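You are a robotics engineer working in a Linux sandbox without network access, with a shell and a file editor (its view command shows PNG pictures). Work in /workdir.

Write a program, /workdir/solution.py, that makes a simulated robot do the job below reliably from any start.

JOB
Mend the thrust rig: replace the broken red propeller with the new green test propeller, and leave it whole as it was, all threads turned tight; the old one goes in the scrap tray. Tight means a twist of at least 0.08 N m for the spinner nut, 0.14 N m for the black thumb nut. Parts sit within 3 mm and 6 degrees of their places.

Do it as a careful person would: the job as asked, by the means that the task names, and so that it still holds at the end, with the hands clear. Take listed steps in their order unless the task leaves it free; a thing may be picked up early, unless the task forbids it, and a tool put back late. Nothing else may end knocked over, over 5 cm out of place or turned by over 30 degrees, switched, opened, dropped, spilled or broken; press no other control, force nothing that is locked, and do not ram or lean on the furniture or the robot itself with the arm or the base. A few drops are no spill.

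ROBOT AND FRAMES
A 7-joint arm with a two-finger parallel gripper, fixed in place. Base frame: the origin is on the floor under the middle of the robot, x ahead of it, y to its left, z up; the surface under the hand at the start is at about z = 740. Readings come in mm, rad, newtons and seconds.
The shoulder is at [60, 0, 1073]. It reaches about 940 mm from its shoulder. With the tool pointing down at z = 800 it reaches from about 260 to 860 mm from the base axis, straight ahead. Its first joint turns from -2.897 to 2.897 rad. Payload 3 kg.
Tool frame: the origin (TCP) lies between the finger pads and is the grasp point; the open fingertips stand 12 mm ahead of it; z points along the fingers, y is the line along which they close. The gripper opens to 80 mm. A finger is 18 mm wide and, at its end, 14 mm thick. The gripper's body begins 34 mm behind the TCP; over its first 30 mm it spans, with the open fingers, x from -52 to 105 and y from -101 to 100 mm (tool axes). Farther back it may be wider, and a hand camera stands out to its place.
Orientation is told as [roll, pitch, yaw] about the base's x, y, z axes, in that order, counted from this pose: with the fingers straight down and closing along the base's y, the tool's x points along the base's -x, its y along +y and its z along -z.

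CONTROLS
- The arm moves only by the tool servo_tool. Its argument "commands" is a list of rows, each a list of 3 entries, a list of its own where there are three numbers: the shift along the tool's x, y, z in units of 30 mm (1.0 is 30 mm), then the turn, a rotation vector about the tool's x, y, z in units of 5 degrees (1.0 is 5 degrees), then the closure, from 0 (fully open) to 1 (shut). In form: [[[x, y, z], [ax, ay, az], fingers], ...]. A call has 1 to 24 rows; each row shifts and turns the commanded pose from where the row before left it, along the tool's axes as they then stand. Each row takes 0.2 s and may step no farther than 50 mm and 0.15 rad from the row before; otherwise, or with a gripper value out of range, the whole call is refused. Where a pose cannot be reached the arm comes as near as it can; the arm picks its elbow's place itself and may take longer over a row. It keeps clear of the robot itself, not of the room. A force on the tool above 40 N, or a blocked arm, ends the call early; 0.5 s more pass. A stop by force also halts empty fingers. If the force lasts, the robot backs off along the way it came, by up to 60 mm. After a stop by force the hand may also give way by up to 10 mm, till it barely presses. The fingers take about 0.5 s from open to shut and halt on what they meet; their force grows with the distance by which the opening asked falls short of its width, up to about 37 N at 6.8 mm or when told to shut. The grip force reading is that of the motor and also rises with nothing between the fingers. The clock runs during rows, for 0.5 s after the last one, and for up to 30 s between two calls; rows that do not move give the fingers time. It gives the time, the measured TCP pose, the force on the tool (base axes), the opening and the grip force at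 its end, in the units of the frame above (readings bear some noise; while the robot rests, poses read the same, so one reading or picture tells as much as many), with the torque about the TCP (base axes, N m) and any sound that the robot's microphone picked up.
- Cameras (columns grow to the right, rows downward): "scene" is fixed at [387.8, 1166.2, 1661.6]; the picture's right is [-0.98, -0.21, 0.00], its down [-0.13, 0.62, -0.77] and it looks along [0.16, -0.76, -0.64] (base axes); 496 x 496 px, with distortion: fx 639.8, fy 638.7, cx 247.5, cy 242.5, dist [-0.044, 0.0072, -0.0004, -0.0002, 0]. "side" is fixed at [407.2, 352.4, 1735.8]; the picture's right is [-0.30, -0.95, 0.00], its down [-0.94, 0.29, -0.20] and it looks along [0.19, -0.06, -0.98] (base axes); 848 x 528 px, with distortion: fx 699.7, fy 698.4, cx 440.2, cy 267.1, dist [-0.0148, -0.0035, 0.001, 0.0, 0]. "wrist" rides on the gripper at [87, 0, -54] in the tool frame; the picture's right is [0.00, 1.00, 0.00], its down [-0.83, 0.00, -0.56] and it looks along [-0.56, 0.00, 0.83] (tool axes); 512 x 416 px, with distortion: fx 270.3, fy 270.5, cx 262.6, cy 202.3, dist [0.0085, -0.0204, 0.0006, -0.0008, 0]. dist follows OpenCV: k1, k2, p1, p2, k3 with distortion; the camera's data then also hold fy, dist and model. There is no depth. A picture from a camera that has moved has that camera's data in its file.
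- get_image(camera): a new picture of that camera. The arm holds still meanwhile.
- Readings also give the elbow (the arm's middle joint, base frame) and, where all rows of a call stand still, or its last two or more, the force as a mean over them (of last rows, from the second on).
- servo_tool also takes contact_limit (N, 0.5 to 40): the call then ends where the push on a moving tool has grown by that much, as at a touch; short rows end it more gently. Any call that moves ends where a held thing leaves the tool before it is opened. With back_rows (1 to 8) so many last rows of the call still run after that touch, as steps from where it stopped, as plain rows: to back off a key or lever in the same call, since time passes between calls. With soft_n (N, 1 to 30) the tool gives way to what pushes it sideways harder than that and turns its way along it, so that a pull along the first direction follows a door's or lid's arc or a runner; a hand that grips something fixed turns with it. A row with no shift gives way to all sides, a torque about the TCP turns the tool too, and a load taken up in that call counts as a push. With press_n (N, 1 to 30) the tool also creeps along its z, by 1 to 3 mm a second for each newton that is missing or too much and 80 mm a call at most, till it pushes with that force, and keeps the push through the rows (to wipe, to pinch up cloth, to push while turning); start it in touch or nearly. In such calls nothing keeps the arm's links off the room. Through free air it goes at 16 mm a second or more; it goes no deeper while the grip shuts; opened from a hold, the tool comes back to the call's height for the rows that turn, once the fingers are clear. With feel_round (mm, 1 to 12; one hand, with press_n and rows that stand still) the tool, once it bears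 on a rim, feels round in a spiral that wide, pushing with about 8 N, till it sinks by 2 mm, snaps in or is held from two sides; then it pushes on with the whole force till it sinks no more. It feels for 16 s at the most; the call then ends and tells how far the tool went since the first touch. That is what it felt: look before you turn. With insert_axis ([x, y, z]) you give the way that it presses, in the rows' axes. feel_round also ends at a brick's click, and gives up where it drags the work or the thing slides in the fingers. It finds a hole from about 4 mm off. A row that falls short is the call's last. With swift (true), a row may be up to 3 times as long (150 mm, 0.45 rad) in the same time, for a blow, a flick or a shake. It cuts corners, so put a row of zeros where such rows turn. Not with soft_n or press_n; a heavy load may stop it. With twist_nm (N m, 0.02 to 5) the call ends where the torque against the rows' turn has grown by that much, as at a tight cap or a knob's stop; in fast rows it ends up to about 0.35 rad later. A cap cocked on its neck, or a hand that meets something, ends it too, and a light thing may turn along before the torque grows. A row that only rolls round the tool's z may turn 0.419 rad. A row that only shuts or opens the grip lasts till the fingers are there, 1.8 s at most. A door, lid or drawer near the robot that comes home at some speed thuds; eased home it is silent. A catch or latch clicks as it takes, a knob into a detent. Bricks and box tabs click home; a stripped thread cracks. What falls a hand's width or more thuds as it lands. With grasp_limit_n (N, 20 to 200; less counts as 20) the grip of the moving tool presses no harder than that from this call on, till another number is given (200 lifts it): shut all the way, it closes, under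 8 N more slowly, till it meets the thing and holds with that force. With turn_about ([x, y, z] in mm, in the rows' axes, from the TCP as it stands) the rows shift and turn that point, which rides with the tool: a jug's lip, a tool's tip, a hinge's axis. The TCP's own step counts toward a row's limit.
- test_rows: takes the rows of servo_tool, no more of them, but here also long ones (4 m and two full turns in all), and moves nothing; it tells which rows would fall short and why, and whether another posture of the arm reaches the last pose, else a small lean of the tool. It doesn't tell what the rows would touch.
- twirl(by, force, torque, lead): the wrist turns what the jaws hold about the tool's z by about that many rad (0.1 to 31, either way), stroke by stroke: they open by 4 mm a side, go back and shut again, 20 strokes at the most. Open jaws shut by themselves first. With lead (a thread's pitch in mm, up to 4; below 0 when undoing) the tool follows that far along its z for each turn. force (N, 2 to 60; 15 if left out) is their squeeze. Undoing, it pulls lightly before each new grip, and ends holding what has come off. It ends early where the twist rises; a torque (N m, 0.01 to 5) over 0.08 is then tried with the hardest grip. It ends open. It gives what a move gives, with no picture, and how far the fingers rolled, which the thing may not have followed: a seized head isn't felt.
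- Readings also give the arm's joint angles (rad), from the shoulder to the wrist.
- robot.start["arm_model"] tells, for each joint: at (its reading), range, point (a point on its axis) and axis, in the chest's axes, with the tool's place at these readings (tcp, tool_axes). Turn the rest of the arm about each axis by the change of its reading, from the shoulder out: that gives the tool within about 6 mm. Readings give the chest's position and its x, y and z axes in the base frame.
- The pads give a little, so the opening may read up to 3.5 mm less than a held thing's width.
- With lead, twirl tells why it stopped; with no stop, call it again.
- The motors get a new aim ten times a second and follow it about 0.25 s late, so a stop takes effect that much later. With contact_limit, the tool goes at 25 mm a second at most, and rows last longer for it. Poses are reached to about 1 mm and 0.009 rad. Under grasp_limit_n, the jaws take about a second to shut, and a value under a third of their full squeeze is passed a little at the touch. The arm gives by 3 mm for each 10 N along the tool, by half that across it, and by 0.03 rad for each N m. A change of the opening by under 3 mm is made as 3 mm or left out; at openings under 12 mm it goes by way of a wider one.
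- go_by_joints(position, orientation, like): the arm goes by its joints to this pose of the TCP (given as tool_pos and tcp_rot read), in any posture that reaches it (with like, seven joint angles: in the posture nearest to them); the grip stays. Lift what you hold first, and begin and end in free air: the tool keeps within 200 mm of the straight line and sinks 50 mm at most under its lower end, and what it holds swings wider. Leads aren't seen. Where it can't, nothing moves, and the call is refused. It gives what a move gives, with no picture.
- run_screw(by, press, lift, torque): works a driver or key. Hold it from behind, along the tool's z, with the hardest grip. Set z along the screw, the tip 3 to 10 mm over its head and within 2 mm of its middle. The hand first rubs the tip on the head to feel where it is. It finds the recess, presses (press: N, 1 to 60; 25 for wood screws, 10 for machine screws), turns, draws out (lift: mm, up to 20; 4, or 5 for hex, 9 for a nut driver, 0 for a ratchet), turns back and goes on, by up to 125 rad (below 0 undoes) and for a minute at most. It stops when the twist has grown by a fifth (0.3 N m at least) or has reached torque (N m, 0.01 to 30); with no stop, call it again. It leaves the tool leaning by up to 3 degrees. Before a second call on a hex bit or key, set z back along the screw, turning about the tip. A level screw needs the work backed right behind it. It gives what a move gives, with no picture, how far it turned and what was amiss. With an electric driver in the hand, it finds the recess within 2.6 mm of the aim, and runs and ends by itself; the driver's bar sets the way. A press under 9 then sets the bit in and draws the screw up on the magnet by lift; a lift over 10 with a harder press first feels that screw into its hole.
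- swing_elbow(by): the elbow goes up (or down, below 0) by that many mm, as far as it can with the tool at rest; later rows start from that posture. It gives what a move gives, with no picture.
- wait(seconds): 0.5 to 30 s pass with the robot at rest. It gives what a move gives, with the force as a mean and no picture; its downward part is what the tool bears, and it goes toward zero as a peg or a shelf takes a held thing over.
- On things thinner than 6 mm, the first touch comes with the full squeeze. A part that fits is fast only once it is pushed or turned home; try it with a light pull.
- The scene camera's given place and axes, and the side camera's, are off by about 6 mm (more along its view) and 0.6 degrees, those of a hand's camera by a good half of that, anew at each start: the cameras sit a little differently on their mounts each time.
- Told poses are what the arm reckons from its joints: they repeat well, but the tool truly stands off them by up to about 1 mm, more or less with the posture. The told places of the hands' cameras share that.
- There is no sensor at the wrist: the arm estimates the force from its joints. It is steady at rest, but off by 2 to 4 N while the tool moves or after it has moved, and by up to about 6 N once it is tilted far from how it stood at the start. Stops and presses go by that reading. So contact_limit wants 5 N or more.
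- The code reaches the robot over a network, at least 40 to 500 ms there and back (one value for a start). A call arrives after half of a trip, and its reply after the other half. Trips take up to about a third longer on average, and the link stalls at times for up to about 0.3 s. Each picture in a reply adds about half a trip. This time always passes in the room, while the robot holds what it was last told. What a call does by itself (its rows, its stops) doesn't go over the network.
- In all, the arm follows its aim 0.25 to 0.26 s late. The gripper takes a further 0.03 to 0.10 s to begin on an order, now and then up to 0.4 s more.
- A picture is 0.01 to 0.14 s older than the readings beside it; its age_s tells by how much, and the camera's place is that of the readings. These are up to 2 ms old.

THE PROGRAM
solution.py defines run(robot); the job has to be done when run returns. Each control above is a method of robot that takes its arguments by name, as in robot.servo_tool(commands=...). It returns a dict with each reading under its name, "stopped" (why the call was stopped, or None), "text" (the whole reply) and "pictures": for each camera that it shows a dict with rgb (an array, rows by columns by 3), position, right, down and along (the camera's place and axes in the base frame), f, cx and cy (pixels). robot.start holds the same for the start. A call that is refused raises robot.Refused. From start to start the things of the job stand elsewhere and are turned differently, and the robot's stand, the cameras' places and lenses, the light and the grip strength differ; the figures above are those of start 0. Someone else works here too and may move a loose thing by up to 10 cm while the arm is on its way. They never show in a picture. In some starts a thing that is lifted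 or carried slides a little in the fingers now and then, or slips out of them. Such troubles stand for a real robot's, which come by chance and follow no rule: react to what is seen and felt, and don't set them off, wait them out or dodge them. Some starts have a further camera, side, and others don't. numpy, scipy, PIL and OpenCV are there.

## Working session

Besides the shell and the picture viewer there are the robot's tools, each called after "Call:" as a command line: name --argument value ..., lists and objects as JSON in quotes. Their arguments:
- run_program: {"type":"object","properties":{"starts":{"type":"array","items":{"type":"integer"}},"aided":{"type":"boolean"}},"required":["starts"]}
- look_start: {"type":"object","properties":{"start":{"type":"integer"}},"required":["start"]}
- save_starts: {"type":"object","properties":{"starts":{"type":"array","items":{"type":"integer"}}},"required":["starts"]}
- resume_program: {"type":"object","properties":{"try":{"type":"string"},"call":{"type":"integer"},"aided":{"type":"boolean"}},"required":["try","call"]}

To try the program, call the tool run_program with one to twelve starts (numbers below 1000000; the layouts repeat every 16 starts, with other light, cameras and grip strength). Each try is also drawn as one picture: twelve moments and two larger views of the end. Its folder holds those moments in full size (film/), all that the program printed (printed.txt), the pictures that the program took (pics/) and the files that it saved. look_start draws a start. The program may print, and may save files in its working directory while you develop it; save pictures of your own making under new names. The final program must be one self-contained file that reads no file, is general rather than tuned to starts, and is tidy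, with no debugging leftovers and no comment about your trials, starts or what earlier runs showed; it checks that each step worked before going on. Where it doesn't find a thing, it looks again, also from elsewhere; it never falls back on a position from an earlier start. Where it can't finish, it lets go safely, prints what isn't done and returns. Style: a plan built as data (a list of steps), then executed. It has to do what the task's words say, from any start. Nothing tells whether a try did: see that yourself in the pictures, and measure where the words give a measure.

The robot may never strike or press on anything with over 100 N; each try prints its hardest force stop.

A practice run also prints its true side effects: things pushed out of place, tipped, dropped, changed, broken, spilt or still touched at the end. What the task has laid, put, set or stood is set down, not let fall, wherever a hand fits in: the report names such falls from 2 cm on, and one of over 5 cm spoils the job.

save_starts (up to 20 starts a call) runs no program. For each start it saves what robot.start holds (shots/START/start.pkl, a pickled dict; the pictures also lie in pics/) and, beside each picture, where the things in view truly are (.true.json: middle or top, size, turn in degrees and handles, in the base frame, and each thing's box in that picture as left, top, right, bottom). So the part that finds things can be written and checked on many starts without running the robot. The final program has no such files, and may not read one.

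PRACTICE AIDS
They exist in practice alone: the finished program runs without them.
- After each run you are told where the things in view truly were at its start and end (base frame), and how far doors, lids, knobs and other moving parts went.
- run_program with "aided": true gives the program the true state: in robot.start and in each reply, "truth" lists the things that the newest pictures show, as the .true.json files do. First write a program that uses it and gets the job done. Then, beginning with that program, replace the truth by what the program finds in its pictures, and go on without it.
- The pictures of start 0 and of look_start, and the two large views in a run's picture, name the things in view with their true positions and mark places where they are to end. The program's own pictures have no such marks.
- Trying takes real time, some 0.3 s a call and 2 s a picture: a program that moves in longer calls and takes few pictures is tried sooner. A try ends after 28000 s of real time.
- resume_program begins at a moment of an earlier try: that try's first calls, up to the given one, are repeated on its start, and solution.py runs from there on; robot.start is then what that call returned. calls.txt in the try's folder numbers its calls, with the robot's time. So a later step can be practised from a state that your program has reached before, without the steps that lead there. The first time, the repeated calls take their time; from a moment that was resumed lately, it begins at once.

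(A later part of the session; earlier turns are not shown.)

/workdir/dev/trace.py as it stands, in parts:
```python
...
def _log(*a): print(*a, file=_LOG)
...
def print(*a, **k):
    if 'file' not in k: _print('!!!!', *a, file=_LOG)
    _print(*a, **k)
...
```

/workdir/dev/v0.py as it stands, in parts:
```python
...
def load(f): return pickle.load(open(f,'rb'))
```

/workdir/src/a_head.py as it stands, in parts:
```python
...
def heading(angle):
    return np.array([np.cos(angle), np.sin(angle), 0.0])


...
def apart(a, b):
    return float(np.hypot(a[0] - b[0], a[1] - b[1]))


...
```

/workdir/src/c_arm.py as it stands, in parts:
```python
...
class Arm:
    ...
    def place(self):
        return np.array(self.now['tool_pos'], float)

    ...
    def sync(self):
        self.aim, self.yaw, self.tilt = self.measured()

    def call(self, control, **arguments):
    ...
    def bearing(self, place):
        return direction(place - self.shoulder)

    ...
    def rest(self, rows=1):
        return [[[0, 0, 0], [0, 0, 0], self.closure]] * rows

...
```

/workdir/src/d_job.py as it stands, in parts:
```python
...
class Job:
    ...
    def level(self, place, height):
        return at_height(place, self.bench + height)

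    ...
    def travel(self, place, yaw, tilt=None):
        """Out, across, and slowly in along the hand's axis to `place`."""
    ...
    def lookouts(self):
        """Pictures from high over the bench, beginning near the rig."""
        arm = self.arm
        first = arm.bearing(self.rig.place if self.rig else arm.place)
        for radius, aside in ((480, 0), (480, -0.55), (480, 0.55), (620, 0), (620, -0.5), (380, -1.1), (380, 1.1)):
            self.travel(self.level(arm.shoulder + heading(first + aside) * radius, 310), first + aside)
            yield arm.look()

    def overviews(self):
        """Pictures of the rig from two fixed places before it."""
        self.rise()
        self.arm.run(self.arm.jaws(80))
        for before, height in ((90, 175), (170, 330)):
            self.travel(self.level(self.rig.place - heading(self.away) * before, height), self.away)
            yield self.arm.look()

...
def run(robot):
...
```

```bash
cd /workdir; cat dev/trace.py; echo ------; cat dev/x6.py; echo ------; cat dev/build.sh; echo -----; cat dev/lib.py; echo -----; cat dev/ed.py; echo ----; cat dev/seg.sh dev/around.sh; ls runs | tail -30
```

```text
# ================= dev tracing (not part of the final program)
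import pickle as _pk, sys as _sys, traceback as _tb
np.set_printoptions(precision=2, suppress=True, linewidth=250)
_LOG = open('log.txt', 'w', buffering=1)
_N = [0, 0]
def _log(*a): print(*a, file=_LOG)
_call = Arm.call
def _who():
    f = _sys._getframe(2); names = []
    while f and f.f_code.co_name not in ('attempt', '_attempt2'):
        n = f.f_code.co_name
        if n not in ('send', 'run', 'wrapped', '<lambda>'): names.append(n)
        f = f.f_back
    return '<'.join(names[:3])
def _traced(self, control, **k):
    r = _call(self, control, **k); _N[0] += 1
    if control == 'get_image':
        _N[1] += 1; name = 'v%03d' % _N[1]
        pic = dict(r['pictures'][k['camera']]); cv2.imwrite(name + '.png', np.asarray(pic.pop('rgb'))[:, :, ::-1])
        _pk.dump(dict(pic=pic, p=self.place, R=self.axes, mount=self.mount, cam=k['camera'], truth=r.get('truth')), open(name + '.pkl', 'wb'))
        T = [(t['name'].replace('propeller', 'p')[:9], t['centre'], t['yaw'], t.get('tilt')) for t in (r.get('truth') or []) if 'centre' in t and 'leaflet' not in t['name'] and apart(t['centre'], self.place) < 95]
        _log('%4d %6.1f %s %s %s' % (_N[0], self.now['t'], name, _who(), k['camera']), str(T).replace('.0', '') if T else '')
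    else:
        p, yaw, tilt = self.measured(); extra = [l[:110] for l in r['text'].split('\n') if l.startswith(('stopped', 'sound', 'heard', 'fingers')) or 'short' in l or 'microphone' in l]
        _log('%4d %6.1f %s' % (_N[0], r['t'], _who()), ' '.join('%s=%.3g' % (a[:5], b) for a, b in k.items() if a != 'commands'), p.round(1), 'y%.2f' % yaw, np.degrees(tilt[:2]).round(1), 'F', np.array(r.get('mean force', r['force'])).round(1), 'Tz %.2f' % r['torque'][2], 'op', r['opening'], 'g', r['gripper_force'], ' | '.join(extra))
    return r
Arm.call = _traced
def _wrap(owner, name):
    f = owner[name] if isinstance(owner, dict) else getattr(owner, name)
    def wrapped(*a, **k):
        out = f(*a, **k)
        if _sys._getframe(1).f_code.co_name not in ('find_leaning_guard', '<listcomp>'): _log('            =', name, str(out).replace('array', '').replace('\n', '').replace('np.float64', '').replace(', tilt=None', '').replace(', eye=None', '')[:260])
        return out
    owner.__setitem__(name, wrapped) if isinstance(owner, dict) else setattr(owner, name, wrapped)
for _n in ('find_guard', 'find_tray', 'find_propeller', 'find_hole', 'find_nuts', 'find_changes', 'find_leaning_guard', 'calibrate', 'locate_guard'): _wrap(globals(), _n)
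for _n in ('feel_top', 'free_spot', 'locate_hub', 'blades_on_shaft', 'comes_free', 'turn_nut', 'roomiest', 'tip_over'): _wrap(Job, _n)
_wrap(Arm, 'touch')
def _snap(owner, name, before, after):
    f = getattr(owner, name)
    def wrapped(self, *a, **k):
        arm = getattr(self, 'arm', self)
        if before: arm.look()
        out = f(self, *a, **k)
        if after: arm.look()
        return out
    setattr(owner, name, wrapped)
_snap(Job, 'lift', 1, 1); _snap(Job, 'let_go', 1, 1); _snap(Arm, 'close_in', 0, 1); _snap(Job, 'recover', 1, 0)
_attempt = attempt
def _attempt2(job, title, *a):
    _log('#### %s t=%.0f' % (title, job.arm.now['t']))
    try: return _attempt(job, title, *a)
    except (Trouble, GiveUp): raise
    except Exception:
        _log(_tb.format_exc()); _print(_tb.format_exc()[-600:]); raise
attempt = _attempt2
_print = print
def print(*a, **k):
    if 'file' not in k: _print('!!!!', *a, file=_LOG)
    _print(*a, **k)
_run = run
def run(robot):
    _log([(t['name'], t.get('centre'), t['size'], t['yaw']) for t in robot.start.get('truth', []) if 'leaflet' in t['name'] or 'tray' in t['name']])
    try: _run(robot)
    except Exception:
        _log(_tb.format_exc()); raise
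------

# experiment: deliberate drops during carries, with the normal recovery
N_DROPS, SHARE = 3, 0.45
_carry = Job.carry; _S = {}
def _dropping(self, place, yaw, tilt):
    arm, part = self.arm, self.held
    if not _S:
        pic = arm.robot.start['pictures']['scene']
        _S['rng'] = rng = np.random.default_rng(int(abs(np.sum(pic['position']) * 1000 + pic['f'] * 77)) % 1000003 + 1)
        keys = [(n, i) for n in self.parts for i in (0, 1) if (n, i) not in (('red propeller', 1), ('green propeller', 0))]
        _S['plan'] = [keys[i] for i in rng.permutation(len(keys))[:N_DROPS]]; _log('DROPPLAN', _S['plan'])
    inward, outward = apart(place, part.home) < 20, apart(arm.aim, part.home) < 20
    key = (part.name, int(inward))
    if inward == outward or key not in _S['plan']: return _carry(self, place, yaw, tilt)
    _S['plan'].remove(key); share = _S['rng'].uniform(0.02, SHARE); real = arm.run
    def cut(rows, **k):
        arm.run = real
        way = np.cumsum([np.hypot(*r[0][:2]) for r in rows]); n = int(np.searchsorted(way, way[-1] * (1 - share if inward else share)))
        rows = rows[:n] + [[r[0], r[1], 1 - (arm.opening + 4) / 80] for r in rows[n:n + 2]]
        arm.send(rows); arm.sync(); arm.send(arm.jaws(0) + arm.rest(2))
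        _log('DROPAT', part.name, 'in' if inward else 'out', (spin(-self.away) @ (arm.place - self.level(self.rig.place, 0))).round())
    arm.run = cut
    return _carry(self, place, yaw, tilt)
Job.carry = _dropping
------
#!/bin/bash
cd /workdir; cat src/a_head.py src/b_see.py src/c_arm.py src/d_job.py > solution.py
[ "$1" = clean ] || cat dev/trace.py $2 >> solution.py
python -m py_compile solution.py && wc -l solution.py
-----
exec(open('dev/t6.py').read().split("if __name__")[0])
import re,glob,os
np.set_printoptions(precision=2, suppress=True, linewidth=200)
def rig_of(run):
    L=open('runs/%s/log.txt'%run).read().split('\n')
    cal=[l for l in L if '= calibrate' in l][-1]
    m=re.search(r'place=\(\[([^\]]*)\]\), yaw=\(?([-\d.]+)',cal)
    return Sighting(np.array([float(x) for x in m.group(1).split(',')]),float(m.group(2)))
def truth(run,n): return pickle.load(open('runs/%s/v%03d.pkl'%(run,n),'rb'))['truth'] or []
-----
class Ed:
    def __init__(s,f): s.f=f; s.s=open(f).read()
    def __call__(s,a,b):
        assert s.s.count(a)==1,(s.s.count(a),a)
        s.s=s.s.replace(a,b); open(s.f,'w').write(s.s)
    def between(s,a,b,new):
        assert s.s.count(a)==1,(s.s.count(a),a)
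        i=s.s.index(a); j=s.s.index(b,i+len(a)); s.s=s.s[:i]+new+s.s[j:]; open(s.f,'w').write(s.s)
A=Ed('/workdir/src/a_head.py');B=Ed('/workdir/src/b_see.py');C=Ed('/workdir/src/c_arm.py');D=Ed('/workdir/src/d_job.py');T=Ed('/workdir/dev/trace.py')
----
#!/bin/bash
# seg.sh run from to
sed -n "/$2/,/$3/p" /workdir/runs/$1/log.txt | sed 's/  */ /g;s/<take_off//;s/<screw_on//;s/Sighting(place=//g;s/, length=0.0, width=0.0//;s/\(\.[0-9][0-9]\)[0-9]\+/\1/g;s/stopped in row/STOP/;s/the force on the tool changed by.*/(contact)/;s/the torque grew.*/(twist)/' | cut -c1-${4:-190}
#!/bin/bash
# around.sh run pattern before after width
grep -B$3 -A$4 -E "$2" /workdir/runs/$1/log.txt | sed 's/  */ /g;s/<take_off//;s/<screw_on//;s/Sighting(place=//g;s/, length=0.0, width=0.0//;s/\(\.[0-9][0-9]\)[0-9]\+/\1/g;s/stopped in row/STOP/;s/the force on the tool changed by.*/(contact)/;s/the torque grew.*/(twist)/;s/; the commanded pose is now[^|]*//;s/(.p guard[^)]*),\? \?//' | cut -c1-${5:-190}
017_start27
017_start4
017_start7
017_start8
018_start0
019_start0
020_start0
020_start1
020_start12
020_start13
020_start14
020_start26
020_start3
020_start5
020_start6
020_start9
021_start9
022_start9
023_start0
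023_start1
023_start12
023_start14
023_start2
023_start21
023_start22
023_start3
023_start4
023_start5
023_start7
023_start9
```

```bash
cd /workdir; ls runs/023_start0 | grep -v '^v[0-9]' | head -20; head -5 runs/023_start0/calls.txt; cat runs/023_start0/printed.txt | head -40; grep -n "joint" runs/023_start0/log.txt | head -5 | cut -c1-300; python - <<'E'
import pickle
s=pickle.load(open('shots/0/start.pkl','rb'))
print(s['arm_model']); print(s.keys())
E
```

```text
calls.txt
film
film.png
log.txt
pics
printed.txt
solution.py
1 0.8 s servo_tool
2 0.9 s get_image
3 4.3 s servo_tool
4 4.3 s get_image
5 5.9 s servo_tool
take off the far thumb nut: the far thumb nut slipped from the fingers
take off the guard: the guard slipped from the fingers
screw the spinner nut on tight: the hand does not get to its place
screw the spinner nut on tight: the hand does not get to its place
screw the spinner nut on tight: the hand does not get to its place
screw the spinner nut on tight: the hand does not get to its place
screw the spinner nut on tight: the spinner nut is not where it was seen
screw the spinner nut on tight: the hand does not get to its place
screw the spinner nut on tight: the hand does not get to its place
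screw the spinner nut on tight: the hand does not get to its place
Stopped at "screw the spinner nut on tight": GiveUp('8 tries failed').
Not done: screw the spinner nut on tight; put the guard on its posts; look over the rig with its guard; screw the near thumb nut on tight; screw the far thumb nut on tight; check the guard; take the hand clear.
489: 378  674.4 carry<_dropping<start_thread  [615.5 411.3 850.4] y1.07 [-0.1  0.2] F [-0.7  0.  -0.2] Tz 0.22 op 14.8 g 37.0 out of reach, approached as far as the arm can: row 6 (row 6: joint 1 at its end (1 is at the shoulder); short
523: 407  728.9 carry<_dropping<start_thread  [620.  410.  850.3] y1.06 [ 0.2 -0.1] F [0.1 1.4 1. ] Tz 0.22 op 14.8 g 36.8 out of reach, approached as far as the arm can: row 6 (row 6: joint 1 at its end (1 is at the shoulder); short
524: 408  729.7 creep<close_in<start_thread conta=12 [620.1 409.6 850.3] y1.06 [ 0.1 -0.2] F [ 0.7 -0.2 -0.1] Tz 0.21 op 14.8 g 36.9 out of reach, approached as far as the arm can: row 1 (row 1: joint 1 at its end (1 is at the shoulder); short
558: 437  783.8 carry<_dropping<start_thread  [615.2 411.2 850.9] y1.06 [ 0.1 -0.2] F [ 0.2  0.2 -0.2] Tz 0.13 op 14.8 g 36.9 out of reach, approached as far as the arm can: row 6 (row 6: joint 1 at its end (1 is at the shoulder); short
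559: 438  784.8 creep<close_in<start_thread conta=12 [616.7 409.6 847.6] y1.06 [ 0.2 -0.1] F [-0.8  0.8 -0.4] Tz 0.10 op 14.8 g 37.2 out of reach, approached as far as the arm can: row 2 (row 2: joint 1, 2 at its end (1 is at the shoulder); sh
{'at': [0.72693, -0.35064, 0.0075, 2.36702, 0.00279, 1.12486, 0.73234], 'range': [[-2.86234, 2.86234], [-1.72788, 1.72788], [-2.86234, 2.86234], [0.10472, 3.03687], [-2.86234, 2.86234], [-0.57596, 3.12414], [-3.64774, 2.07694]], 'point': [[60.0, 0.0, 0.0], [60.0, 0.0, 0.0], [-21.1, -72.1, 296.8], [36.4, -20.2, 325.1], [320.2, 235.5, 234.0], [320.2, 235.5, 234.0], [385.7, 294.4, 127.0]], 'axis': [[0.0, 0.0, 1.0], [-0.6645, 0.7473, 0.0], [-0.2567, -0.2282, 0.9392], [-0.6698, 0.7426, -0.0026], [0.6708, 0.6035, -0.4311], [-0.6689, 0.7434, 0.0], [0.0002, 0.0001, -1.0]], 'slides': [False, False, False, False, False, False, False], 'tcp': [385.7, 294.4, 27.0], 'tool_axes': [[-1.0, -0.0003, -0.0002], [-0.0003, 1.0, 0.0001], [0.0002, 0.0001, -1.0]]}
dict_keys(['stopped', 'text', 't', 'tool_pos', 'tcp_rot', 'force', 'torque', 'opening', 'gripper_force', 'joint angles', 'elbow', 'chest position', 'chest axes', 'pictures', 'arm_model'])
```

```bash
cd /workdir; for s in 0 1 2 3 4 5 7 9 12 14 21 22; do echo "== $s"; grep -E '^!!!!|DROP' runs/023_start$s/log.txt | cut -c1-170 | uniq -c | head -24; done
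```

```text
== 0
      1 DROPPLAN [('guard', 1), ('far thumb nut', 0), ('guard', 0)]
      1 DROPAT far thumb nut out [-29. 109. 138.]
      1 !!!! take off the far thumb nut: the far thumb nut slipped from the fingers
      1 DROPAT guard out [-93.  -0. 131.]
      1 !!!! take off the guard: the guard slipped from the fingers
      4 !!!! screw the spinner nut on tight: the hand does not get to its place
      1 !!!! screw the spinner nut on tight: the spinner nut is not where it was seen
      3 !!!! screw the spinner nut on tight: the hand does not get to its place
      1 !!!! Stopped at "screw the spinner nut on tight": GiveUp('8 tries failed').
      1 !!!! Not done: screw the spinner nut on tight; put the guard on its posts; look over the rig with its guard; screw the near thumb nut on tight; screw the far thumb nut on
== 1
      1 DROPPLAN [('near thumb nut', 1), ('far thumb nut', 1), ('red propeller', 0)]
      1 DROPAT red propeller out [-68.   0. 107.]
      1 !!!! put the red propeller in the scrap tray: the red propeller slipped from the fingers
      4 !!!! put the red propeller in the scrap tray: the red propeller is out of reach
      1 DROPAT near thumb nut in [-69. -73. 129.]
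      1 !!!! screw the near thumb nut on tight: the near thumb nut slipped from the fingers
      1 DROPAT far thumb nut in [-49. 125. 100.]
      1 !!!! screw the far thumb nut on tight: the far thumb nut slipped from the fingers
      7 !!!! screw the far thumb nut on tight: the hand does not get to its place
      1 !!!! Stopped at "screw the far thumb nut on tight": GiveUp('8 tries failed').
      1 !!!! Not done: screw the far thumb nut on tight; check the guard; take the hand clear.
== 2
      1 DROPPLAN [('guard', 1), ('red propeller', 0), ('spinner nut', 1)]
      1 DROPAT red propeller out [-42.  -0. 106.]
      1 !!!! put the red propeller in the scrap tray: the red propeller slipped from the fingers
      7 !!!! put the red propeller in the scrap tray: the red propeller is out of reach
      1 !!!! Stopped at "put the red propeller in the scrap tray": GiveUp('8 tries failed').
      1 !!!! Not done: put the red propeller in the scrap tray; put the green propeller on the shaft; look over the rig with its new propeller; screw the spinner nut on tight; pu
== 3
      1 DROPPLAN [('green propeller', 1), ('far thumb nut', 1), ('spinner nut', 0)]
      1 DROPAT spinner nut out [-81.   1. 104.]
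      1 !!!! take off the spinner nut: the spinner nut slipped from the fingers
      1 !!!! take off the spinner nut: the jaws did not get the spinner nut
      1 DROPAT green propeller in [-14.  -0. 105.]
      1 !!!! put the green propeller on the shaft: the green propeller slipped from the fingers
      3 !!!! put the green propeller on the shaft: the jaws did not get the green propeller
      2 !!!! screw the spinner nut on tight: the spinner nut is not where it was seen
      1 DROPAT far thumb nut in [-50.  96. 120.]
      1 !!!! screw the far thumb nut on tight: the far thumb nut slipped from the fingers
      1 !!!! The rig is mended.
== 4
      1 DROPPLAN [('near thumb nut', 1), ('near thumb nut', 0), ('guard', 1)]
      1 DROPAT near thumb nut out [-101.  -44.   75.]
      1 !!!! take off the near thumb nut: the near thumb nut slipped from the fingers
      1 DROPAT guard in [  1.  -1. 147.]
      1 !!!! put the guard on its posts: the guard slipped from the fingers
      1 !!!! put the guard on its posts: the guard does not show clearly
      1 DROPAT near thumb nut in [-79. -79.  69.]
      1 !!!! screw the near thumb nut on tight: the near thumb nut slipped from the fingers
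      1 !!!! screw the far thumb nut on tight: the jaws did not get the far thumb nut
      1 !!!! The rig is mended.
== 5
      1 DROPPLAN [('near thumb nut', 0), ('spinner nut', 0), ('far thumb nut', 0)]
      1 DROPAT near thumb nut out [ -47. -128.   78.]
      1 !!!! take off the near thumb nut: the near thumb nut slipped from the fingers
      1 !!!! take off the near thumb nut: the jaws did not get the near thumb nut
      1 DROPAT far thumb nut out [-30. 111. 141.]
      1 !!!! take off the far thumb nut: the far thumb nut slipped from the fingers
      7 !!!! take off the far thumb nut: the far thumb nut is not to be seen
      1 !!!! Stopped at "take off the far thumb nut": GiveUp('8 tries failed').
      1 !!!! Not done: take off the far thumb nut; take off the guard; note how the blades stand; look over the open rig; take off the spinner nut; put the red propeller in the s
== 7
      1 DROPPLAN [('spinner nut', 0), ('near thumb nut', 0), ('green propeller', 1)]
      1 DROPAT near thumb nut out [ -59. -131.   77.]
      1 !!!! take off the near thumb nut: the near thumb nut slipped from the fingers
      4 !!!! take off the near thumb nut: the jaws did not get the near thumb nut
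      1 !!!! take off the near thumb nut: stopped in row 22: the force on the tool changed by as much as was asked; the commanded pose now lies on the row's line, as far along as
      1 DROPAT spinner nut out [-42.  -0. 104.]
      1 !!!! take off the spinner nut: the spinner nut slipped from the fingers
      3 !!!! take off the spinner nut: the jaws did not get the spinner nut
      1 !!!! take off the spinner nut: stopped in row 12: the force on the tool changed by as much as was asked; the commanded pose now lies on the row's line, as far along as th
      1 !!!! take off the spinner nut: stopped in row 3: the force on the tool changed by as much as was asked; the commanded pose now lies on the row's line, as far along as the
      2 !!!! take off the spinner nut: the jaws did not get the spinner nut
      1 !!!! Stopped at "take off the spinner nut": GiveUp('8 tries failed').
      1 !!!! Not done: take off the spinner nut; put the red propeller in the scrap tray; put the green propeller on the shaft; look over the rig with its new propeller; screw th
== 9
      1 DROPPLAN [('guard', 0), ('guard', 1), ('near thumb nut', 0)]
      1 DROPAT near thumb nut out [-75. -48. 129.]
      1 !!!! take off the near thumb nut: the near thumb nut slipped from the fingers
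      1 DROPAT guard out [-93.   0. 131.]
      1 !!!! take off the guard: the guard slipped from the fingers
      1 DROPAT guard in [-66.  -1. 131.]
      1 !!!! put the guard on its posts: the guard slipped from the fingers
      1 !!!! screw the near thumb nut on tight: stopped in row 17: the force on the tool changed by as much as was asked; the commanded pose now lies on the row's line, as far al
      1 !!!! screw the near thumb nut on tight: stopped in row 24: the force on the tool changed by as much as was asked; the commanded pose now lies on the row's line, as far al
      1 !!!! screw the near thumb nut on tight: stopped in row 5: the force on the tool passed its limit at 52 N (the readings are from after the stop); the commanded pose is now
      1 !!!! screw the near thumb nut on tight: stopped in row 4: the force on the tool passed its limit at 49 N (the readings are from after the stop); the commanded pose is now
      8 !!!! check the guard: the guard does not sit on its posts
      1 !!!! Stopped at "check the guard": GiveUp('8 tries failed').
      1 !!!! Not done: check the guard; take the hand clear.
== 12
      1 DROPPLAN [('green propeller', 1), ('spinner nut', 0), ('near thumb nut', 1)]
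      1 DROPAT spinner nut out [-150.   -3.   67.]
      1 !!!! take off the spinner nut: the spinner nut slipped from the fingers
      1 DROPAT green propeller in [-54.  -0. 105.]
      1 !!!! put the green propeller on the shaft: the green propeller slipped from the fingers
      1 !!!! put the green propeller on the shaft: the jaws did not get the green propeller
      6 !!!! put the green propeller on the shaft: the hub of the green propeller does not show
      1 !!!! Stopped at "put the green propeller on the shaft": GiveUp('8 tries failed').
      1 !!!! Not done: put the green propeller on the shaft; look over the rig with its new propeller; screw the spinner nut on tight; put the guard on its posts; look over the r
== 14
      1 DROPPLAN [('far thumb nut', 0), ('green propeller', 1), ('guard', 1)]
      1 DROPAT far thumb nut out [-78. 133.  81.]
      1 !!!! take off the far thumb nut: the far thumb nut slipped from the fingers
      1 !!!! take off the far thumb nut: the jaws did not get the far thumb nut
      1 !!!! take off the spinner nut: stopped in row 14: the held thing left the tool; the commanded pose is now the measured one
      1 DROPAT green propeller in [-126.   -1.   61.]
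      1 !!!! put the green propeller on the shaft: the green propeller slipped from the fingers
      1 !!!! put the green propeller on the shaft: the jaws did not get the green propeller
      1 DROPAT guard in [ -0.   0. 147.]
      1 !!!! put the guard on its posts: the guard slipped from the fingers
      1 !!!! put the guard on its posts: the guard does not show clearly
      6 !!!! put the guard on its posts: the guard is not to be seen
      1 !!!! Stopped at "put the guard on its posts": GiveUp('8 tries failed').
      1 !!!! Not done: put the guard on its posts; look over the rig with its guard; screw the near thumb nut on tight; screw the far thumb nut on tight; check the guard; take th
== 21
      1 DROPPLAN [('far thumb nut', 1), ('red propeller', 0), ('far thumb nut', 0)]
      1 DROPAT far thumb nut out [-51. 129.  81.]
      1 !!!! take off the far thumb nut: the far thumb nut slipped from the fingers
      2 !!!! take off the far thumb nut: the jaws did not get the far thumb nut
      1 !!!! take off the far thumb nut: stopped in row 3: the force on the tool changed by as much as was asked; the commanded pose now lies on the row's line, as far along as t
      1 !!!! take off the far thumb nut: stopped in row 6: the force on the tool changed by as much as was asked; the commanded pose now lies on the row's line, as far along as t
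      1 !!!! take off the far thumb nut: stopped in row 3: the force on the tool changed by as much as was asked; the commanded pose now lies on the row's line, as far along as t
      2 !!!! take off the far thumb nut: the jaws did not get the far thumb nut
      1 !!!! Stopped at "take off the far thumb nut": GiveUp('8 tries failed').
      1 !!!! Not done: take off the far thumb nut; take off the guard; note how the blades stand; look over the open rig; take off the spinner nut; put the red propeller in the s
== 22
      1 DROPPLAN [('guard', 0), ('spinner nut', 0), ('near thumb nut', 0)]
      1 DROPAT near thumb nut out [ -46. -129.   77.]
      1 !!!! take off the near thumb nut: the near thumb nut slipped from the fingers
      1 DROPAT guard out [-41.   0. 146.]
      1 !!!! take off the guard: the guard slipped from the fingers
      1 !!!! take off the guard: stopped in row 7: the held thing left the tool; the commanded pose is now the measured one
      1 DROPAT spinner nut out [-135.    0.   67.]
      1 !!!! take off the spinner nut: the spinner nut slipped from the fingers
      8 !!!! put the guard on its posts: the guard does not show clearly
      1 !!!! Stopped at "put the guard on its posts": GiveUp('8 tries failed').
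      1 !!!! Not done: put the guard on its posts; look over the rig with its guard; screw the near thumb nut on tight; screw the far thumb nut on tight; check the guard; take th
```

```bash
cd /workdir; python - <<'E'
exec(open('dev/ed.py').read())
T("""'g', r['gripper_force'], ' | '.join(extra))""","""'g', r['gripper_force'], 'q%.1f,%.1f,%.1f,%.1f' % tuple(np.array(r['joint angles'])[[0, 1, 2, 4]]), ' | '.join(extra))""")
E
cat > dev/x7.py <<'E'

# experiment: posture
def _posture(job):
    arm = job.arm
    def show(tag):
        q = np.array(arm.now['joint angles']); _log('POST', tag, 'r %.0f z %.0f' % (apart(arm.place, arm.shoulder), arm.place[2] - 740), 'b %.2f' % arm.bearing(arm.place), q.round(2), arm.now['elbow'], 't', arm.now['t'])
    show('begin')
    for i in range(2):
        for v in job.overviews(): show('overview')
        job.travel(job.level(job.rig.place, 165), arm.bearing(job.rig.place)); show('rig')
    for v in job.lookouts(): show('lookout')
    job.travel(job.level(job.rig.place, 165), arm.bearing(job.rig.place)); show('rig')
    b = arm.bearing(job.rig.place)
    for k in range(3):
        job.travel(job.level(arm.shoulder + heading(b - 0.6) * 440, 330), b); show('side')
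        job.travel(job.level(arm.shoulder + heading(b + 0.3) * 380, 250), b + 1.5); show('side')
        job.travel(job.level(job.rig.place, 165), b); show('rig')
    job.travel(job.level(arm.shoulder + heading(b) * 560, 300), b); show('mid')
    r = arm.call('swing_elbow', by=-100); _log(r['text']); arm.sync(); show('swung -100')
    arm.run(arm.rest(10)); show('rested')
    job.travel(job.level(arm.shoulder + heading(b) * 650, 300), b); show('moved')
    job.travel(job.level(arm.shoulder + heading(b) * 560, 300), b); show('moved')
    r = arm.call('swing_elbow', by=300); _log(r['text']); arm.sync(); show('swung +300')
    r = arm.call('swing_elbow', by=-100); arm.sync(); show('swung -100')
    like = [b, 0.3, 0, 1.8, 0, 1.0, 0]
    r = arm.call('go_by_joints', position=arm.now['tool_pos'], orientation=arm.now['tcp_rot'], like=like); _log(r['text']); arm.sync(); show('by joints')
    job.travel(job.level(job.rig.place, 165), b); show('rig')
PLAN = PLAN[:2] + [('posture', _posture)]
E
dev/build.sh dev dev/x7.py
```

```text
1801 solution.py
```

Call:
run_program --starts '[0,1,5]' --aided true

```text
start 0: the program ran to its end; ended at 137 s after 70 calls; force stops 0; side effects: none; picture: runs/024_start0/film.png
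truly, at the start (base frame, mm): green test propeller middle [540.0, 96.0, 762.0], turned -78.0 degrees; propeller guard middle [625.0, 412.0, 850.0], turned -90.0 degrees; spinner nut middle [625.0, 412.0, 826.0], turned -90.0 degrees; black thumb nut middle [625.0, 330.0, 850.0], turned -90.0 degrees; black thumb nut middle [625.0, 494.0, 850.0], turned -90.0 degrees; broken red propeller middle [634.0, 418.0, 811.0], turned -145.0 degrees; scrap tray top [686.0, 221.0, 744.0], turned 92.0 degrees; propeller peg middle [540.0, 96.0, 753.0], turned -78.0 degrees
truly, at the end (base frame, mm): green test propeller middle [540.0, 96.0, 762.0], turned -78.0 degrees; propeller guard middle [625.0, 412.0, 850.0], turned -90.0 degrees; spinner nut middle [625.0, 412.0, 826.0], turned -90.0 degrees; black thumb nut middle [625.0, 330.0, 850.0], turned -90.0 degrees; black thumb nut middle [625.0, 494.0, 850.0], turned -90.0 degrees; broken red propeller middle [634.0, 418.0, 811.0], turned -145.0 degrees; scrap tray top [686.0, 221.0, 744.0], turned 92.0 degrees; scrap tray middle [686.0, 221.0, 755.0], turned 92.0 degrees; propeller peg middle [540.0, 96.0, 753.0], turned -78.0 degrees; timer battery middle [550.0, 640.0, 751.0], turned -82.0 degrees; thrust rig leaflet middle [899.0, 291.0, 873.0], turned -97.0 degrees
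^^^^^^^^^^^^^^^^^^^^^
  File "solution.py", line 1733, in <genexpr>
    _log('%4d %6.1f %s' % (_N[0], r['t'], _who()), ' '.join('%s=%.3g' % (a[:5], b) for a, b in k.items() if a != 'commands'), p.round(1), 'y%.2f' % yaw, np.degrees(tilt[:2]).round(1), 'F', np.array(r.get('mean force', r['force'])).round(1), 'Tz %.2f' % r['torque'][2], 'op', r['opening'], 'g', r['gripper_force'], 'q%.1f,%.1f,%.1f,%.1f' % tuple(np.array(r['joint angles'])[[0, 1, 2, 4]]), ' | '.join(extra))
                                                            ~~~~~~~~~~^~~~~~~~~~~~
TypeError: must be real number, not list

Stopped at "posture": TypeError('must be real number, not list').
Not done: posture.

start 1: the program ran to its end; ended at 161 s after 71 calls; force stops 0; side effects: none; picture: runs/024_start1/film.png
truly, at the start (base frame, mm): green test propeller middle [681.0, 66.0, 762.0], turned -111.0 degrees; propeller guard middle [675.0, 412.0, 850.0], turned -90.0 degrees; spinner nut middle [675.0, 412.0, 826.0], turned -90.0 degrees; black thumb nut middle [675.0, 330.0, 850.0], turned -90.0 degrees; black thumb nut middle [675.0, 494.0, 850.0], turned -90.0 degrees; broken red propeller middle [684.0, 418.0, 811.0], turned -145.0 degrees; scrap tray top [579.0, 241.0, 744.0], turned -177.0 degrees
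truly, at the end (base frame, mm): green test propeller middle [681.0, 66.0, 762.0], turned -111.0 degrees; propeller guard middle [675.0, 412.0, 850.0], turned -90.0 degrees; spinner nut middle [675.0, 412.0, 826.0], turned -90.0 degrees; black thumb nut middle [675.0, 330.0, 850.0], turned -90.0 degrees; black thumb nut middle [675.0, 494.0, 850.0], turned -90.0 degrees; broken red propeller middle [684.0, 418.0, 811.0], turned -145.0 degrees; scrap tray top [579.0, 241.0, 744.0], turned -177.0 degrees; scrap tray middle [579.0, 241.0, 755.0], turned -177.0 degrees; propeller peg middle [681.0, 66.0, 753.0], turned -111.0 degrees; thrust rig leaflet middle [913.0, 319.0, 873.0], turned -79.0 degrees; timer battery middle [600.0, 640.0, 751.0], turned -82.0 degrees
^^^^^^^^^^^^^^^^^^^^^
  File "solution.py", line 1733, in <genexpr>
    _log('%4d %6.1f %s' % (_N[0], r['t'], _who()), ' '.join('%s=%.3g' % (a[:5], b) for a, b in k.items() if a != 'commands'), p.round(1), 'y%.2f' % yaw, np.degrees(tilt[:2]).round(1), 'F', np.array(r.get('mean force', r['force'])).round(1), 'Tz %.2f' % r['torque'][2], 'op', r['opening'], 'g', r['gripper_force'], 'q%.1f,%.1f,%.1f,%.1f' % tuple(np.array(r['joint angles'])[[0, 1, 2, 4]]), ' | '.join(extra))
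                                                            ~~~~~~~~~~^~~~~~~~~~~~
TypeError: must be real number, not list

Stopped at "posture": TypeError('must be real number, not list').
Not done: posture.

start 5: the program ran to its end; ended at 162 s after 71 calls; force stops 0; side effects: none; picture: runs/024_start5/film.png
truly, at the start (base frame, mm): green test propeller middle [651.0, 120.0, 762.0], turned -92.0 degrees; propeller guard middle [725.0, 412.0, 850.0], turned -90.0 degrees; spinner nut middle [725.0, 412.0, 826.0], turned -90.0 degrees; black thumb nut middle [725.0, 330.0, 850.0], turned -90.0 degrees; black thumb nut middle [725.0, 494.0, 850.0], turned -90.0 degrees; broken red propeller middle [734.0, 418.0, 811.0], turned -145.0 degrees; scrap tray top [790.0, 90.0, 744.0], turned -90.0 degrees; propeller peg middle [651.0, 120.0, 753.0], turned -92.0 degrees
truly, at the end (base frame, mm): green test propeller middle [651.0, 120.0, 762.0], turned -92.0 degrees; propeller guard middle [725.0, 412.0, 850.0], turned -90.0 degrees; spinner nut middle [725.0, 412.0, 826.0], turned -90.0 degrees; black thumb nut middle [725.0, 330.0, 850.0], turned -90.0 degrees; black thumb nut middle [725.0, 494.0, 850.0], turned -90.0 degrees; broken red propeller middle [734.0, 418.0, 811.0], turned -145.0 degrees; scrap tray top [790.0, 90.0, 744.0], turned -90.0 degrees; propeller peg middle [651.0, 120.0, 753.0], turned -92.0 degrees; scrap tray middle [790.0, 90.0, 755.0], turned -90.0 degrees
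^^^^^^^^^^^^^^^^^^^^^
  File "solution.py", line 1733, in <genexpr>
    _log('%4d %6.1f %s' % (_N[0], r['t'], _who()), ' '.join('%s=%.3g' % (a[:5], b) for a, b in k.items() if a != 'commands'), p.round(1), 'y%.2f' % yaw, np.degrees(tilt[:2]).round(1), 'F', np.array(r.get('mean force', r['force'])).round(1), 'Tz %.2f' % r['torque'][2], 'op', r['opening'], 'g', r['gripper_force'], 'q%.1f,%.1f,%.1f,%.1f' % tuple(np.array(r['joint angles'])[[0, 1, 2, 4]]), ' | '.join(extra))
                                                            ~~~~~~~~~~^~~~~~~~~~~~
TypeError: must be real number, not list

Stopped at "posture": TypeError('must be real number, not list').
Not done: posture.
```

```bash
cd /workdir; for s in 0 1 5; do echo == $s; grep -E 'POST|elbow' runs/024_start$s/log.txt | cut -c1-200; done; tail -50 runs/024_start0/log.txt | grep -A14 "swing\|swung" | head -50 | cut -c1-250
```

```text
== 0
POST begin r 699 z 165 b 0.63 [ 0.64  0.64 -0.01  1.57  0.    0.93  0.63] [266.0, 152.1, 1276.1] t 28.5
POST overview r 629 z 176 b 0.71 [ 0.7   0.42  0.01  1.91 -0.    0.8   0.72] [216.0, 133.0, 1327.0] t 31.3
POST overview r 572 z 332 b 0.81 [ 0.75  0.07  0.06  1.98 -0.    1.09  0.81] [134.0, 75.0, 1381.9] t 33.7
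POST rig r 699 z 166 b 0.63 [ 0.57  0.64  0.08  1.58 -0.06  0.93  0.03] [270.9, 142.0, 1277.0] t 36.4
POST overview r 629 z 176 b 0.72 [ 0.73  0.43 -0.01  1.9   0.    0.82  0.72] [214.1, 136.0, 1326.9] t 39.8
POST overview r 570 z 331 b 0.81 [ 0.77  0.07  0.04  1.98 -0.    1.09  0.81] [132.0, 73.9, 1383.0] t 42.1
POST rig r 700 z 166 b 0.63 [ 0.62  0.64  0.02  1.57  0.    0.93 -0.  ] [267.2, 149.0, 1277.2] t 44.8
POST lookout r 480 z 311 b 0.63 [ 0.6  -0.18  0.03  2.33 -0.    0.99  0.01] [79.0, 15.9, 1399.0] t 47.6
POST lookout r 480 z 310 b 0.08 [ 0.31 -0.18 -0.22  2.33 -0.05  0.99  0.04] [87.0, -10.0, 1397.8] t 50.6
POST lookout r 481 z 313 b 1.18 [ 0.88 -0.18  0.29  2.32  0.06  1.   -0.05] [55.1, 30.0, 1398.0] t 55.1
POST lookout r 621 z 311 b 0.63 [ 0.58  0.24  0.05  1.81 -0.01  1.1  -0.  ] [186.1, 87.9, 1361.1] t 58.4
POST lookout r 618 z 311 b 0.13 [ 0.36  0.23 -0.25  1.82  0.07  1.09 -0.04] [208.1, 34.0, 1361.8] t 61.8
POST lookout r 378 z 312 b -0.47 [-0.01 -0.55 -0.43  2.62 -0.26  1.05  0.22] [-43.2, -33.2, 1381.0] t 65.5
POST lookout r 380 z 310 b 1.73 [ 1.91 -0.5  -0.18  2.62 -0.1   1.02  0.08] [100.1, -71.0, 1388.9] t 73.2
POST rig r 699 z 167 b 0.63 [ 1.1   0.73 -0.59  1.56  0.46  0.99 -0.25] [219.0, 213.1, 1262.0] t 78.7
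POST side r 442 z 332 b 0.03 [ 0.98 -0.5  -0.87  2.39 -0.42  1.13 -0.27] [53.0, -122.0, 1375.9] t 82.7
POST side r 380 z 252 b 0.93 [ 1.62 -0.51 -0.7   2.69 -0.42  0.9  -0.88] [118.1, -97.0, 1378.9] t 87.1
POST rig r 699 z 166 b 0.63 [ 1.23  0.81 -0.77  1.55  0.63  1.04 -0.34] [204.1, 235.1, 1248.1] t 91.5
POST side r 440 z 333 b 0.03 [ 1.14 -0.62 -0.99  2.38 -0.55  1.19 -0.16] [60.7, -163.0, 1356.0] t 95.5
POST side r 381 z 249 b 0.93 [ 1.78 -0.58 -0.87  2.68 -0.55  0.94 -0.78] [149.0, -113.1, 1366.0] t 99.9
POST rig r 698 z 166 b 0.63 [ 1.31  0.88 -0.89  1.53  0.74  1.1  -0.39] [193.9, 250.0, 1235.0] t 104.3
POST side r 438 z 329 b 0.03 [ 2.18  0.54 -2.24  2.4   0.46  1.13 -0.97] [44.9, 134.1, 1370.0] t 108.3
POST side r 363 z 276 b 0.63 [ 2.26  1.72 -2.03  2.59  1.25  1.93 -2.48] [-85.0, 293.0, 1062.0] t 113.0
POST rig r 699 z 165 b 0.63 [ 1.52  1.44 -1.53  1.48  1.44  1.55 -0.59] [156.9, 309.9, 1111.1] t 117.4
POST mid r 560 z 301 b 0.63 [ 1.89  1.32 -1.82  1.96  1.23  1.7  -0.75] [40.0, 311.2, 1172.0] t 119.8
elbow: [75.0, 325.9, 1071.1]
POST swung -100 r 560 z 301 b 0.63 [ 1.75  1.69 -2.03  1.95  1.51  2.04 -0.81] [75.0, 325.9, 1071.1] t 121.1
POST rested r 560 z 301 b 0.63 [ 1.75  1.69 -2.02  1.94  1.51  2.04 -0.81] [75.0, 325.9, 1071.9] t 123.7
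POST moved r 650 z 301 b 0.63 [ 1.62  1.4  -1.81  1.6   1.4   1.81 -0.65] [125.0, 312.0, 1144.8] t 125.3
POST moved r 559 z 300 b 0.63 [ 1.86  1.43 -1.87  1.96  1.32  1.79 -0.78] [46.0, 319.2, 1143.1] t 127.1
elbow: [115.1, 101.0, 1379.0]
POST swung +300 r 560 z 301 b 0.63 [ 1.81  0.18 -1.22  2.06  0.2   1.02 -0.15] [115.1, 101.0, 1379.0] t 129.4
POST swung -100 r 560 z 301 b 0.63 [ 1.98  0.86 -1.64  2.    0.89  1.34 -0.6 ] [40.8, 248.8, 1284.0] t 131.2
== 1
POST begin r 740 z 165 b 0.59 [ 0.72  0.79 -0.18  1.33  0.14  1.04  0.52] [281.9, 173.8, 1236.8] t 37.1
POST overview r 668 z 176 b 0.67 [ 0.81  0.54 -0.17  1.73  0.12  0.88  0.59] [229.0, 158.0, 1302.9] t 40.5
POST overview r 606 z 331 b 0.75 [ 0.89  0.18 -0.15  1.84  0.03  1.12  0.73] [155.0, 98.1, 1370.1] t 43.5
POST rig r 739 z 166 b 0.59 [ 0.67  0.78 -0.11  1.34  0.09  1.03 -0.04] [285.0, 167.1, 1239.9] t 46.9
POST overview r 668 z 176 b 0.67 [ 0.85  0.54 -0.21  1.73  0.13  0.89  0.58] [226.1, 163.1, 1301.9] t 50.5
POST overview r 608 z 331 b 0.75 [ 0.93  0.18 -0.2   1.83  0.04  1.13  0.72] [154.9, 101.1, 1369.0] t 53.5
POST rig r 740 z 165 b 0.59 [ 0.7   0.78 -0.14  1.34  0.12  1.03 -0.06] [283.2, 171.0, 1239.0] t 57.0
POST lookout r 480 z 312 b 0.59 [ 0.75 -0.18 -0.15  2.32 -0.03  1.    0.02] [86.1, 6.9, 1397.9] t 60.1
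POST lookout r 480 z 311 b 0.04 [ 0.49 -0.2  -0.44  2.33 -0.09  1.    0.07] [86.9, -26.0, 1397.0] t 63.7
POST lookout r 481 z 308 b 1.14 [ 1.03 -0.17  0.11  2.32  0.02  1.   -0.01] [67.0, 29.0, 1398.0] t 68.8
POST lookout r 621 z 311 b 0.59 [ 0.77  0.24 -0.2   1.82  0.06  1.09 -0.04] [180.2, 95.1, 1360.9] t 72.8
POST lookout r 620 z 312 b 0.09 [ 0.45  0.25 -0.4   1.81  0.1   1.1  -0.06] [210.9, 38.0, 1360.2] t 76.7
POST lookout r 380 z 312 b -0.51 [ 0.1  -0.59 -0.58  2.61 -0.35  1.07  0.29] [-53.0, -56.1, 1374.0] t 81.1
POST lookout r 379 z 313 b 1.70 [ 1.8  -0.5  -0.1   2.62 -0.05  1.02  0.04] [85.9, -76.9, 1389.1] t 89.5
POST rig r 740 z 167 b 0.59 [ 0.97  0.86 -0.54  1.32  0.46  1.09 -0.22] [256.7, 211.0, 1226.0] t 96.7
POST side r 439 z 332 b -0.01 [ 0.9  -0.49 -0.83  2.4  -0.4   1.12 -0.28] [44.9, -116.1, 1378.0] t 101.4
POST side r 381 z 253 b 0.89 [ 1.52 -0.49 -0.64  2.7  -0.37  0.88 -0.91] [104.1, -94.1, 1383.0] t 106.1
POST rig r 740 z 166 b 0.59 [ 1.07  0.92 -0.71  1.3   0.61  1.14 -0.28] [246.9, 228.1, 1213.0] t 110.8
POST side r 440 z 329 b -0.01 [ 1.08 -0.61 -0.98  2.39 -0.54  1.17 -0.17] [53.8, -159.2, 1358.2] t 115.4
POST side r 381 z 252 b 0.89 [ 1.73 -0.58 -0.86  2.68 -0.54  0.94 -0.78] [142.0, -117.1, 1366.1] t 120.1
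POST rig r 741 z 166 b 0.59 [ 1.15  0.99 -0.86  1.3   0.76  1.18 -0.34] [236.1, 243.1, 1201.1] t 124.8
POST side r 441 z 333 b -0.01 [ 2.13  0.54 -2.23  2.39  0.46  1.15 -0.97] [52.0, 136.0, 1369.9] t 129.3
POST side r 363 z 279 b 0.56 [ 2.25  1.59 -2.02  2.59  1.19  1.82 -1.98] [-82.2, 293.0, 1102.1] t 133.9
POST rig r 739 z 166 b 0.59 [ 1.34  1.44 -1.51  1.25  1.43  1.56 -0.5 ] [213.8, 286.0, 1108.9] t 138.0
POST mid r 561 z 301 b 0.59 [ 1.86  1.32 -1.82  1.96  1.23  1.69 -0.75] [52.1, 310.9, 1172.9] t 140.8
elbow: [85.9, 326.0, 1073.0]
POST swung -100 r 560 z 301 b 0.59 [ 1.72  1.68 -2.02  1.95  1.51  2.02 -0.81] [85.9, 326.0, 1073.0] t 142.4
POST rested r 560 z 301 b 0.59 [ 1.72  1.68 -2.02  1.95  1.51  2.03 -0.81] [85.9, 326.0, 1073.0] t 145.3
POST moved r 650 z 301 b 0.59 [ 1.58  1.4  -1.81  1.6   1.39  1.8  -0.65] [138.0, 307.9, 1146.8] t 147.1
POST moved r 560 z 301 b 0.59 [ 1.81  1.44 -1.88  1.96  1.32  1.8  -0.78] [61.0, 319.9, 1139.0] t 149.1
elbow: [126.0, 87.1, 1381.0]
POST swung +300 r 559 z 301 b 0.59 [ 1.65  0.14 -1.09  2.06  0.14  1.02 -0.1 ] [126.0, 87.1, 1381.0] t 152.0
POST swung -100 r 559 z 301 b 0.59 [ 1.94  0.89 -1.65  2.    0.91  1.36 -0.61] [49.0, 255.1, 1277.1] t 154.3
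== 5
POST begin r 783 z 165 b 0.55 [ 0.56  0.98 -0.02  0.98  0.02  1.19  0.55] [320.9, 164.0, 1180.0] t 35.6
POST overview r 707 z 175 b 0.62 [ 0.63  0.65 -0.01  1.53  0.01  0.96  0.61] [268.2, 151.0, 1275.1] t 39.0
POST overview r 644 z 331 b 0.69 [ 0.68  0.29  0.01  1.68 -0.    1.17  0.69] [191.9, 108.1, 1352.0] t 41.9
POST rig r 782 z 166 b 0.55 [ 0.52  0.97  0.06  0.99 -0.05  1.18  0.03] [325.0, 157.2, 1183.0] t 45.2
POST overview r 708 z 176 b 0.62 [ 0.64  0.65 -0.02  1.53  0.01  0.96  0.61] [268.1, 151.9, 1274.1] t 48.8
POST overview r 644 z 331 b 0.69 [ 0.69  0.29  0.01  1.68 -0.    1.17  0.7 ] [192.0, 108.8, 1352.1] t 51.8
POST rig r 783 z 165 b 0.55 [ 0.52  0.98  0.06  0.98 -0.05  1.18  0.02] [325.0, 158.0, 1181.0] t 55.1
POST lookout r 480 z 310 b 0.55 [ 0.5  -0.18  0.05  2.33  0.01  0.99 -0.01] [79.9, 16.0, 1398.9] t 58.7
POST lookout r 481 z 310 b 0.00 [ 0.21 -0.18 -0.2   2.33 -0.03  0.99  0.02] [87.0, -10.9, 1397.9] t 62.2
POST lookout r 480 z 309 b 1.10 [ 0.78 -0.18  0.31  2.33  0.07  0.99 -0.05] [56.0, 32.1, 1398.0] t 67.4
POST lookout r 621 z 311 b 0.56 [ 0.49  0.23  0.07  1.82 -0.02  1.09  0.01] [192.0, 76.9, 1362.1] t 71.3
POST lookout r 619 z 312 b 0.05 [ 0.2   0.23 -0.16  1.82  0.04  1.09 -0.02] [211.0, 16.9, 1361.9] t 75.2
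POST lookout r 379 z 312 b -0.55 [-0.11 -0.54 -0.42  2.62 -0.24  1.05  0.2 ] [-42.1, -22.1, 1383.0] t 79.5
POST lookout r 380 z 309 b 1.65 [ 1.88 -0.5  -0.22  2.62 -0.12  1.02  0.1 ] [102.0, -72.1, 1389.0] t 88.1
POST rig r 781 z 165 b 0.55 [ 0.85  1.05 -0.56  0.98  0.51  1.24 -0.19] [296.1, 204.1, 1169.8] t 95.5
POST side r 439 z 332 b -0.04 [ 0.95 -0.54 -0.9   2.4  -0.46  1.15 -0.22] [42.7, -132.9, 1370.9] t 100.3
POST side r 381 z 251 b 0.85 [ 1.57 -0.52 -0.74  2.69 -0.44  0.9  -0.86] [116.0, -104.0, 1377.1] t 104.9
POST rig r 782 z 166 b 0.56 [ 0.92  1.11 -0.73  0.95  0.68  1.29 -0.24] [291.0, 214.1, 1160.0] t 109.6
POST side r 439 z 329 b -0.05 [ 2.14  0.52 -2.26  2.41  0.44  1.12 -0.95] [53.0, 128.0, 1373.1] t 114.4
POST side r 363 z 274 b 0.58 [ 2.26  1.64 -2.01  2.6   1.22  1.85 -2.43] [-83.8, 292.9, 1084.9] t 119.6
POST rig r 782 z 165 b 0.56 [ 1.09  1.48 -1.52  0.91  1.47  1.59 -0.37] [278.0, 242.0, 1096.9] t 124.2
POST side r 440 z 331 b -0.04 [ 1.52  1.32 -2.01  2.31  1.08  1.71 -1.44] [151.1, 291.9, 1186.9] t 129.0
POST side r 363 z 271 b 0.60 [ 2.26  1.69 -2.01  2.6   1.25  1.89 -2.42] [-83.9, 293.1, 1069.0] t 133.1
POST rig r 783 z 166 b 0.55 [ 1.09  1.45 -1.47  0.9   1.42  1.57 -0.36] [279.0, 240.0, 1102.1] t 138.1
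POST mid r 559 z 300 b 0.55 [ 1.82  1.31 -1.82  1.97  1.23  1.69 -0.75] [62.9, 310.1, 1174.9] t 141.2
elbow: [97.2, 325.1, 1073.9]
POST swung -100 r 560 z 299 b 0.55 [ 1.69  1.68 -2.01  1.95  1.5   2.01 -0.81] [97.2, 325.1, 1073.9] t 142.8
POST rested r 560 z 299 b 0.55 [ 1.69  1.68 -2.01  1.95  1.5   2.01 -0.81] [97.2, 325.1, 1073.9] t 145.6
POST moved r 650 z 301 b 0.55 [ 1.54  1.4  -1.81  1.6   1.39  1.8  -0.66] [148.0, 306.1, 1147.0] t 147.7
POST moved r 560 z 301 b 0.56 [ 1.78  1.45 -1.88  1.96  1.33  1.8  -0.78] [72.0, 319.8, 1137.9] t 149.5
elbow: [138.9, 69.0, 1382.1]
POST swung +300 r 560 z 301 b 0.56 [ 1.29  0.09 -0.74  2.07  0.07  1.01 -0.04] [138.9, 69.0, 1382.1] t 152.7
POST swung -100 r 560 z 301 b 0.56 [ 1.91  0.88 -1.65  2.    0.9   1.36 -0.6 ] [59.0, 254.0, 1279.1] t 155.3
POST swung -100 r 560 z 301 b 0.63 [ 1.75  1.69 -2.03  1.95  1.51  2.04 -0.81] [75.0, 325.9, 1071.1] t 121.1
  62  123.7 _posture  [ 512.2  330.3 1041.2] y0.63 [-0.3  0. ] F [-0.5 -0.3  0.1] Tz 0.01 op 79.6 g 0.0 q1.8,1.7,-2.0,1.5 
POST rested r 560 z 301 b 0.63 [ 1.75  1.69 -2.02  1.94  1.51  2.04 -0.81] [75.0, 325.9, 1071.9] t 123.7
  63  125.3 travel<_posture  [ 585.   383.7 1041.3] y0.63 [ 0.2 -0. ] F [-1.8 -0.9 -1.5] Tz 0.06 op 79.6 g 0.0 q1.6,1.4,-1.8,1.4 
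POST moved r 650 z 301 b 0.63 [ 1.62  1.4  -1.81  1.6   1.4   1.81 -0.65] [125.0, 312.0, 1144.8] t 125.3
  64  127.1 travel<_posture  [ 511.7  329.9 1040.5] y0.63 [ 0.2 -0.1] F [-0.5  0.7  0.5] Tz 0.15 op 79.6 g 0.1 q1.9,1.4,-1.9,1.3 
POST moved r 559 z 300 b 0.63 [ 1.86  1.43 -1.87  1.96  1.32  1.79 -0.78] [46.0, 319.2, 1143.1] t 127.1
  65  129.4 _posture by=300 [ 512.1  330.1 1040.9] y0.64 [-0.1 -0.1] F [-0.7  0.9 -1.1] Tz 0.08 op 79.6 g 0.0 q1.8,0.2,-1.2,0.2 
t: 129.4
tool_pos: [512.1, 330.1, 1040.9]
tcp_rot: [-0.002, 0.0, 0.635]
force: [-0.7, 0.9, -1.1]
torque: [-0.04, -0.2, 0.08]
opening: 79.6
gripper_force: 0.0
--
POST swung +300 r 560 z 301 b 0.63 [ 1.81  0.18 -1.22  2.06  0.2   1.02 -0.15] [115.1, 101.0, 1379.0] t 129.4
  66  131.2 _posture by=-100 [ 512.   329.9 1040.6] y0.64 [ 0. -0.] F [-0.5  1.   0.2] Tz 0.13 op 79.6 g 0.0 q2.0,0.9,-1.6,0.9 
POST swung -100 r 560 z 301 b 0.63 [ 1.98  0.86 -1.64  2.    0.89  1.34 -0.6 ] [40.8, 248.8, 1284.0] t 131.2
Traceback (most recent call last):
  File "solution.py", line 1759, in _attempt2
    try: return _attempt(job, title, *a)
                ~~~~~~~~^^^^^^^^^^^^^^^^
  File "solution.py", line 1689, in attempt
    return action(job, *arguments)
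  File "solution.py", line 1799, in _posture
    r = arm.call('go_by_joints', position=arm.now['tool_pos'], orientation=arm.now['tcp_rot'], like=like); _log(r['text']); arm.sync(); show('by joints')
  File "solution.py", line 1733, in _traced
    _log('%4d %6.1f %s' % (_N[0], r['t'], _who()), ' '.join('%s=%.3g' % (a[:5], b) for a, b in k.items() if a != 'commands'), p.round(1), 'y%.2f' % yaw, np.degrees(tilt[:2]).round(1), 'F', np.array(r.get('mean force', r['force'])).round(1), 'Tz %.2f'
                                                   ~~~~~~~~^^^^^^^^^^^^^^^^^^^^^^^^^^^^^^^^^^^^^^^^^^^^^^^^^^^^^^^^^^^^^^^^^
  File "solution.py", line 1733, in <genexpr>
    _log('%4d %6.1f %s' % (_N[0], r['t'], _who()), ' '.join('%s=%.3g' % (a[:5], b) for a, b in k.items() if a != 'commands'), p.round(1), 'y%.2f' % yaw, np.degrees(tilt[:2]).round(1), 'F', np.array(r.get('mean force', r['force'])).round(1), 'Tz %.2f'
                                                            ~~~~~~~~~~^~~~~~~~~~~~
```

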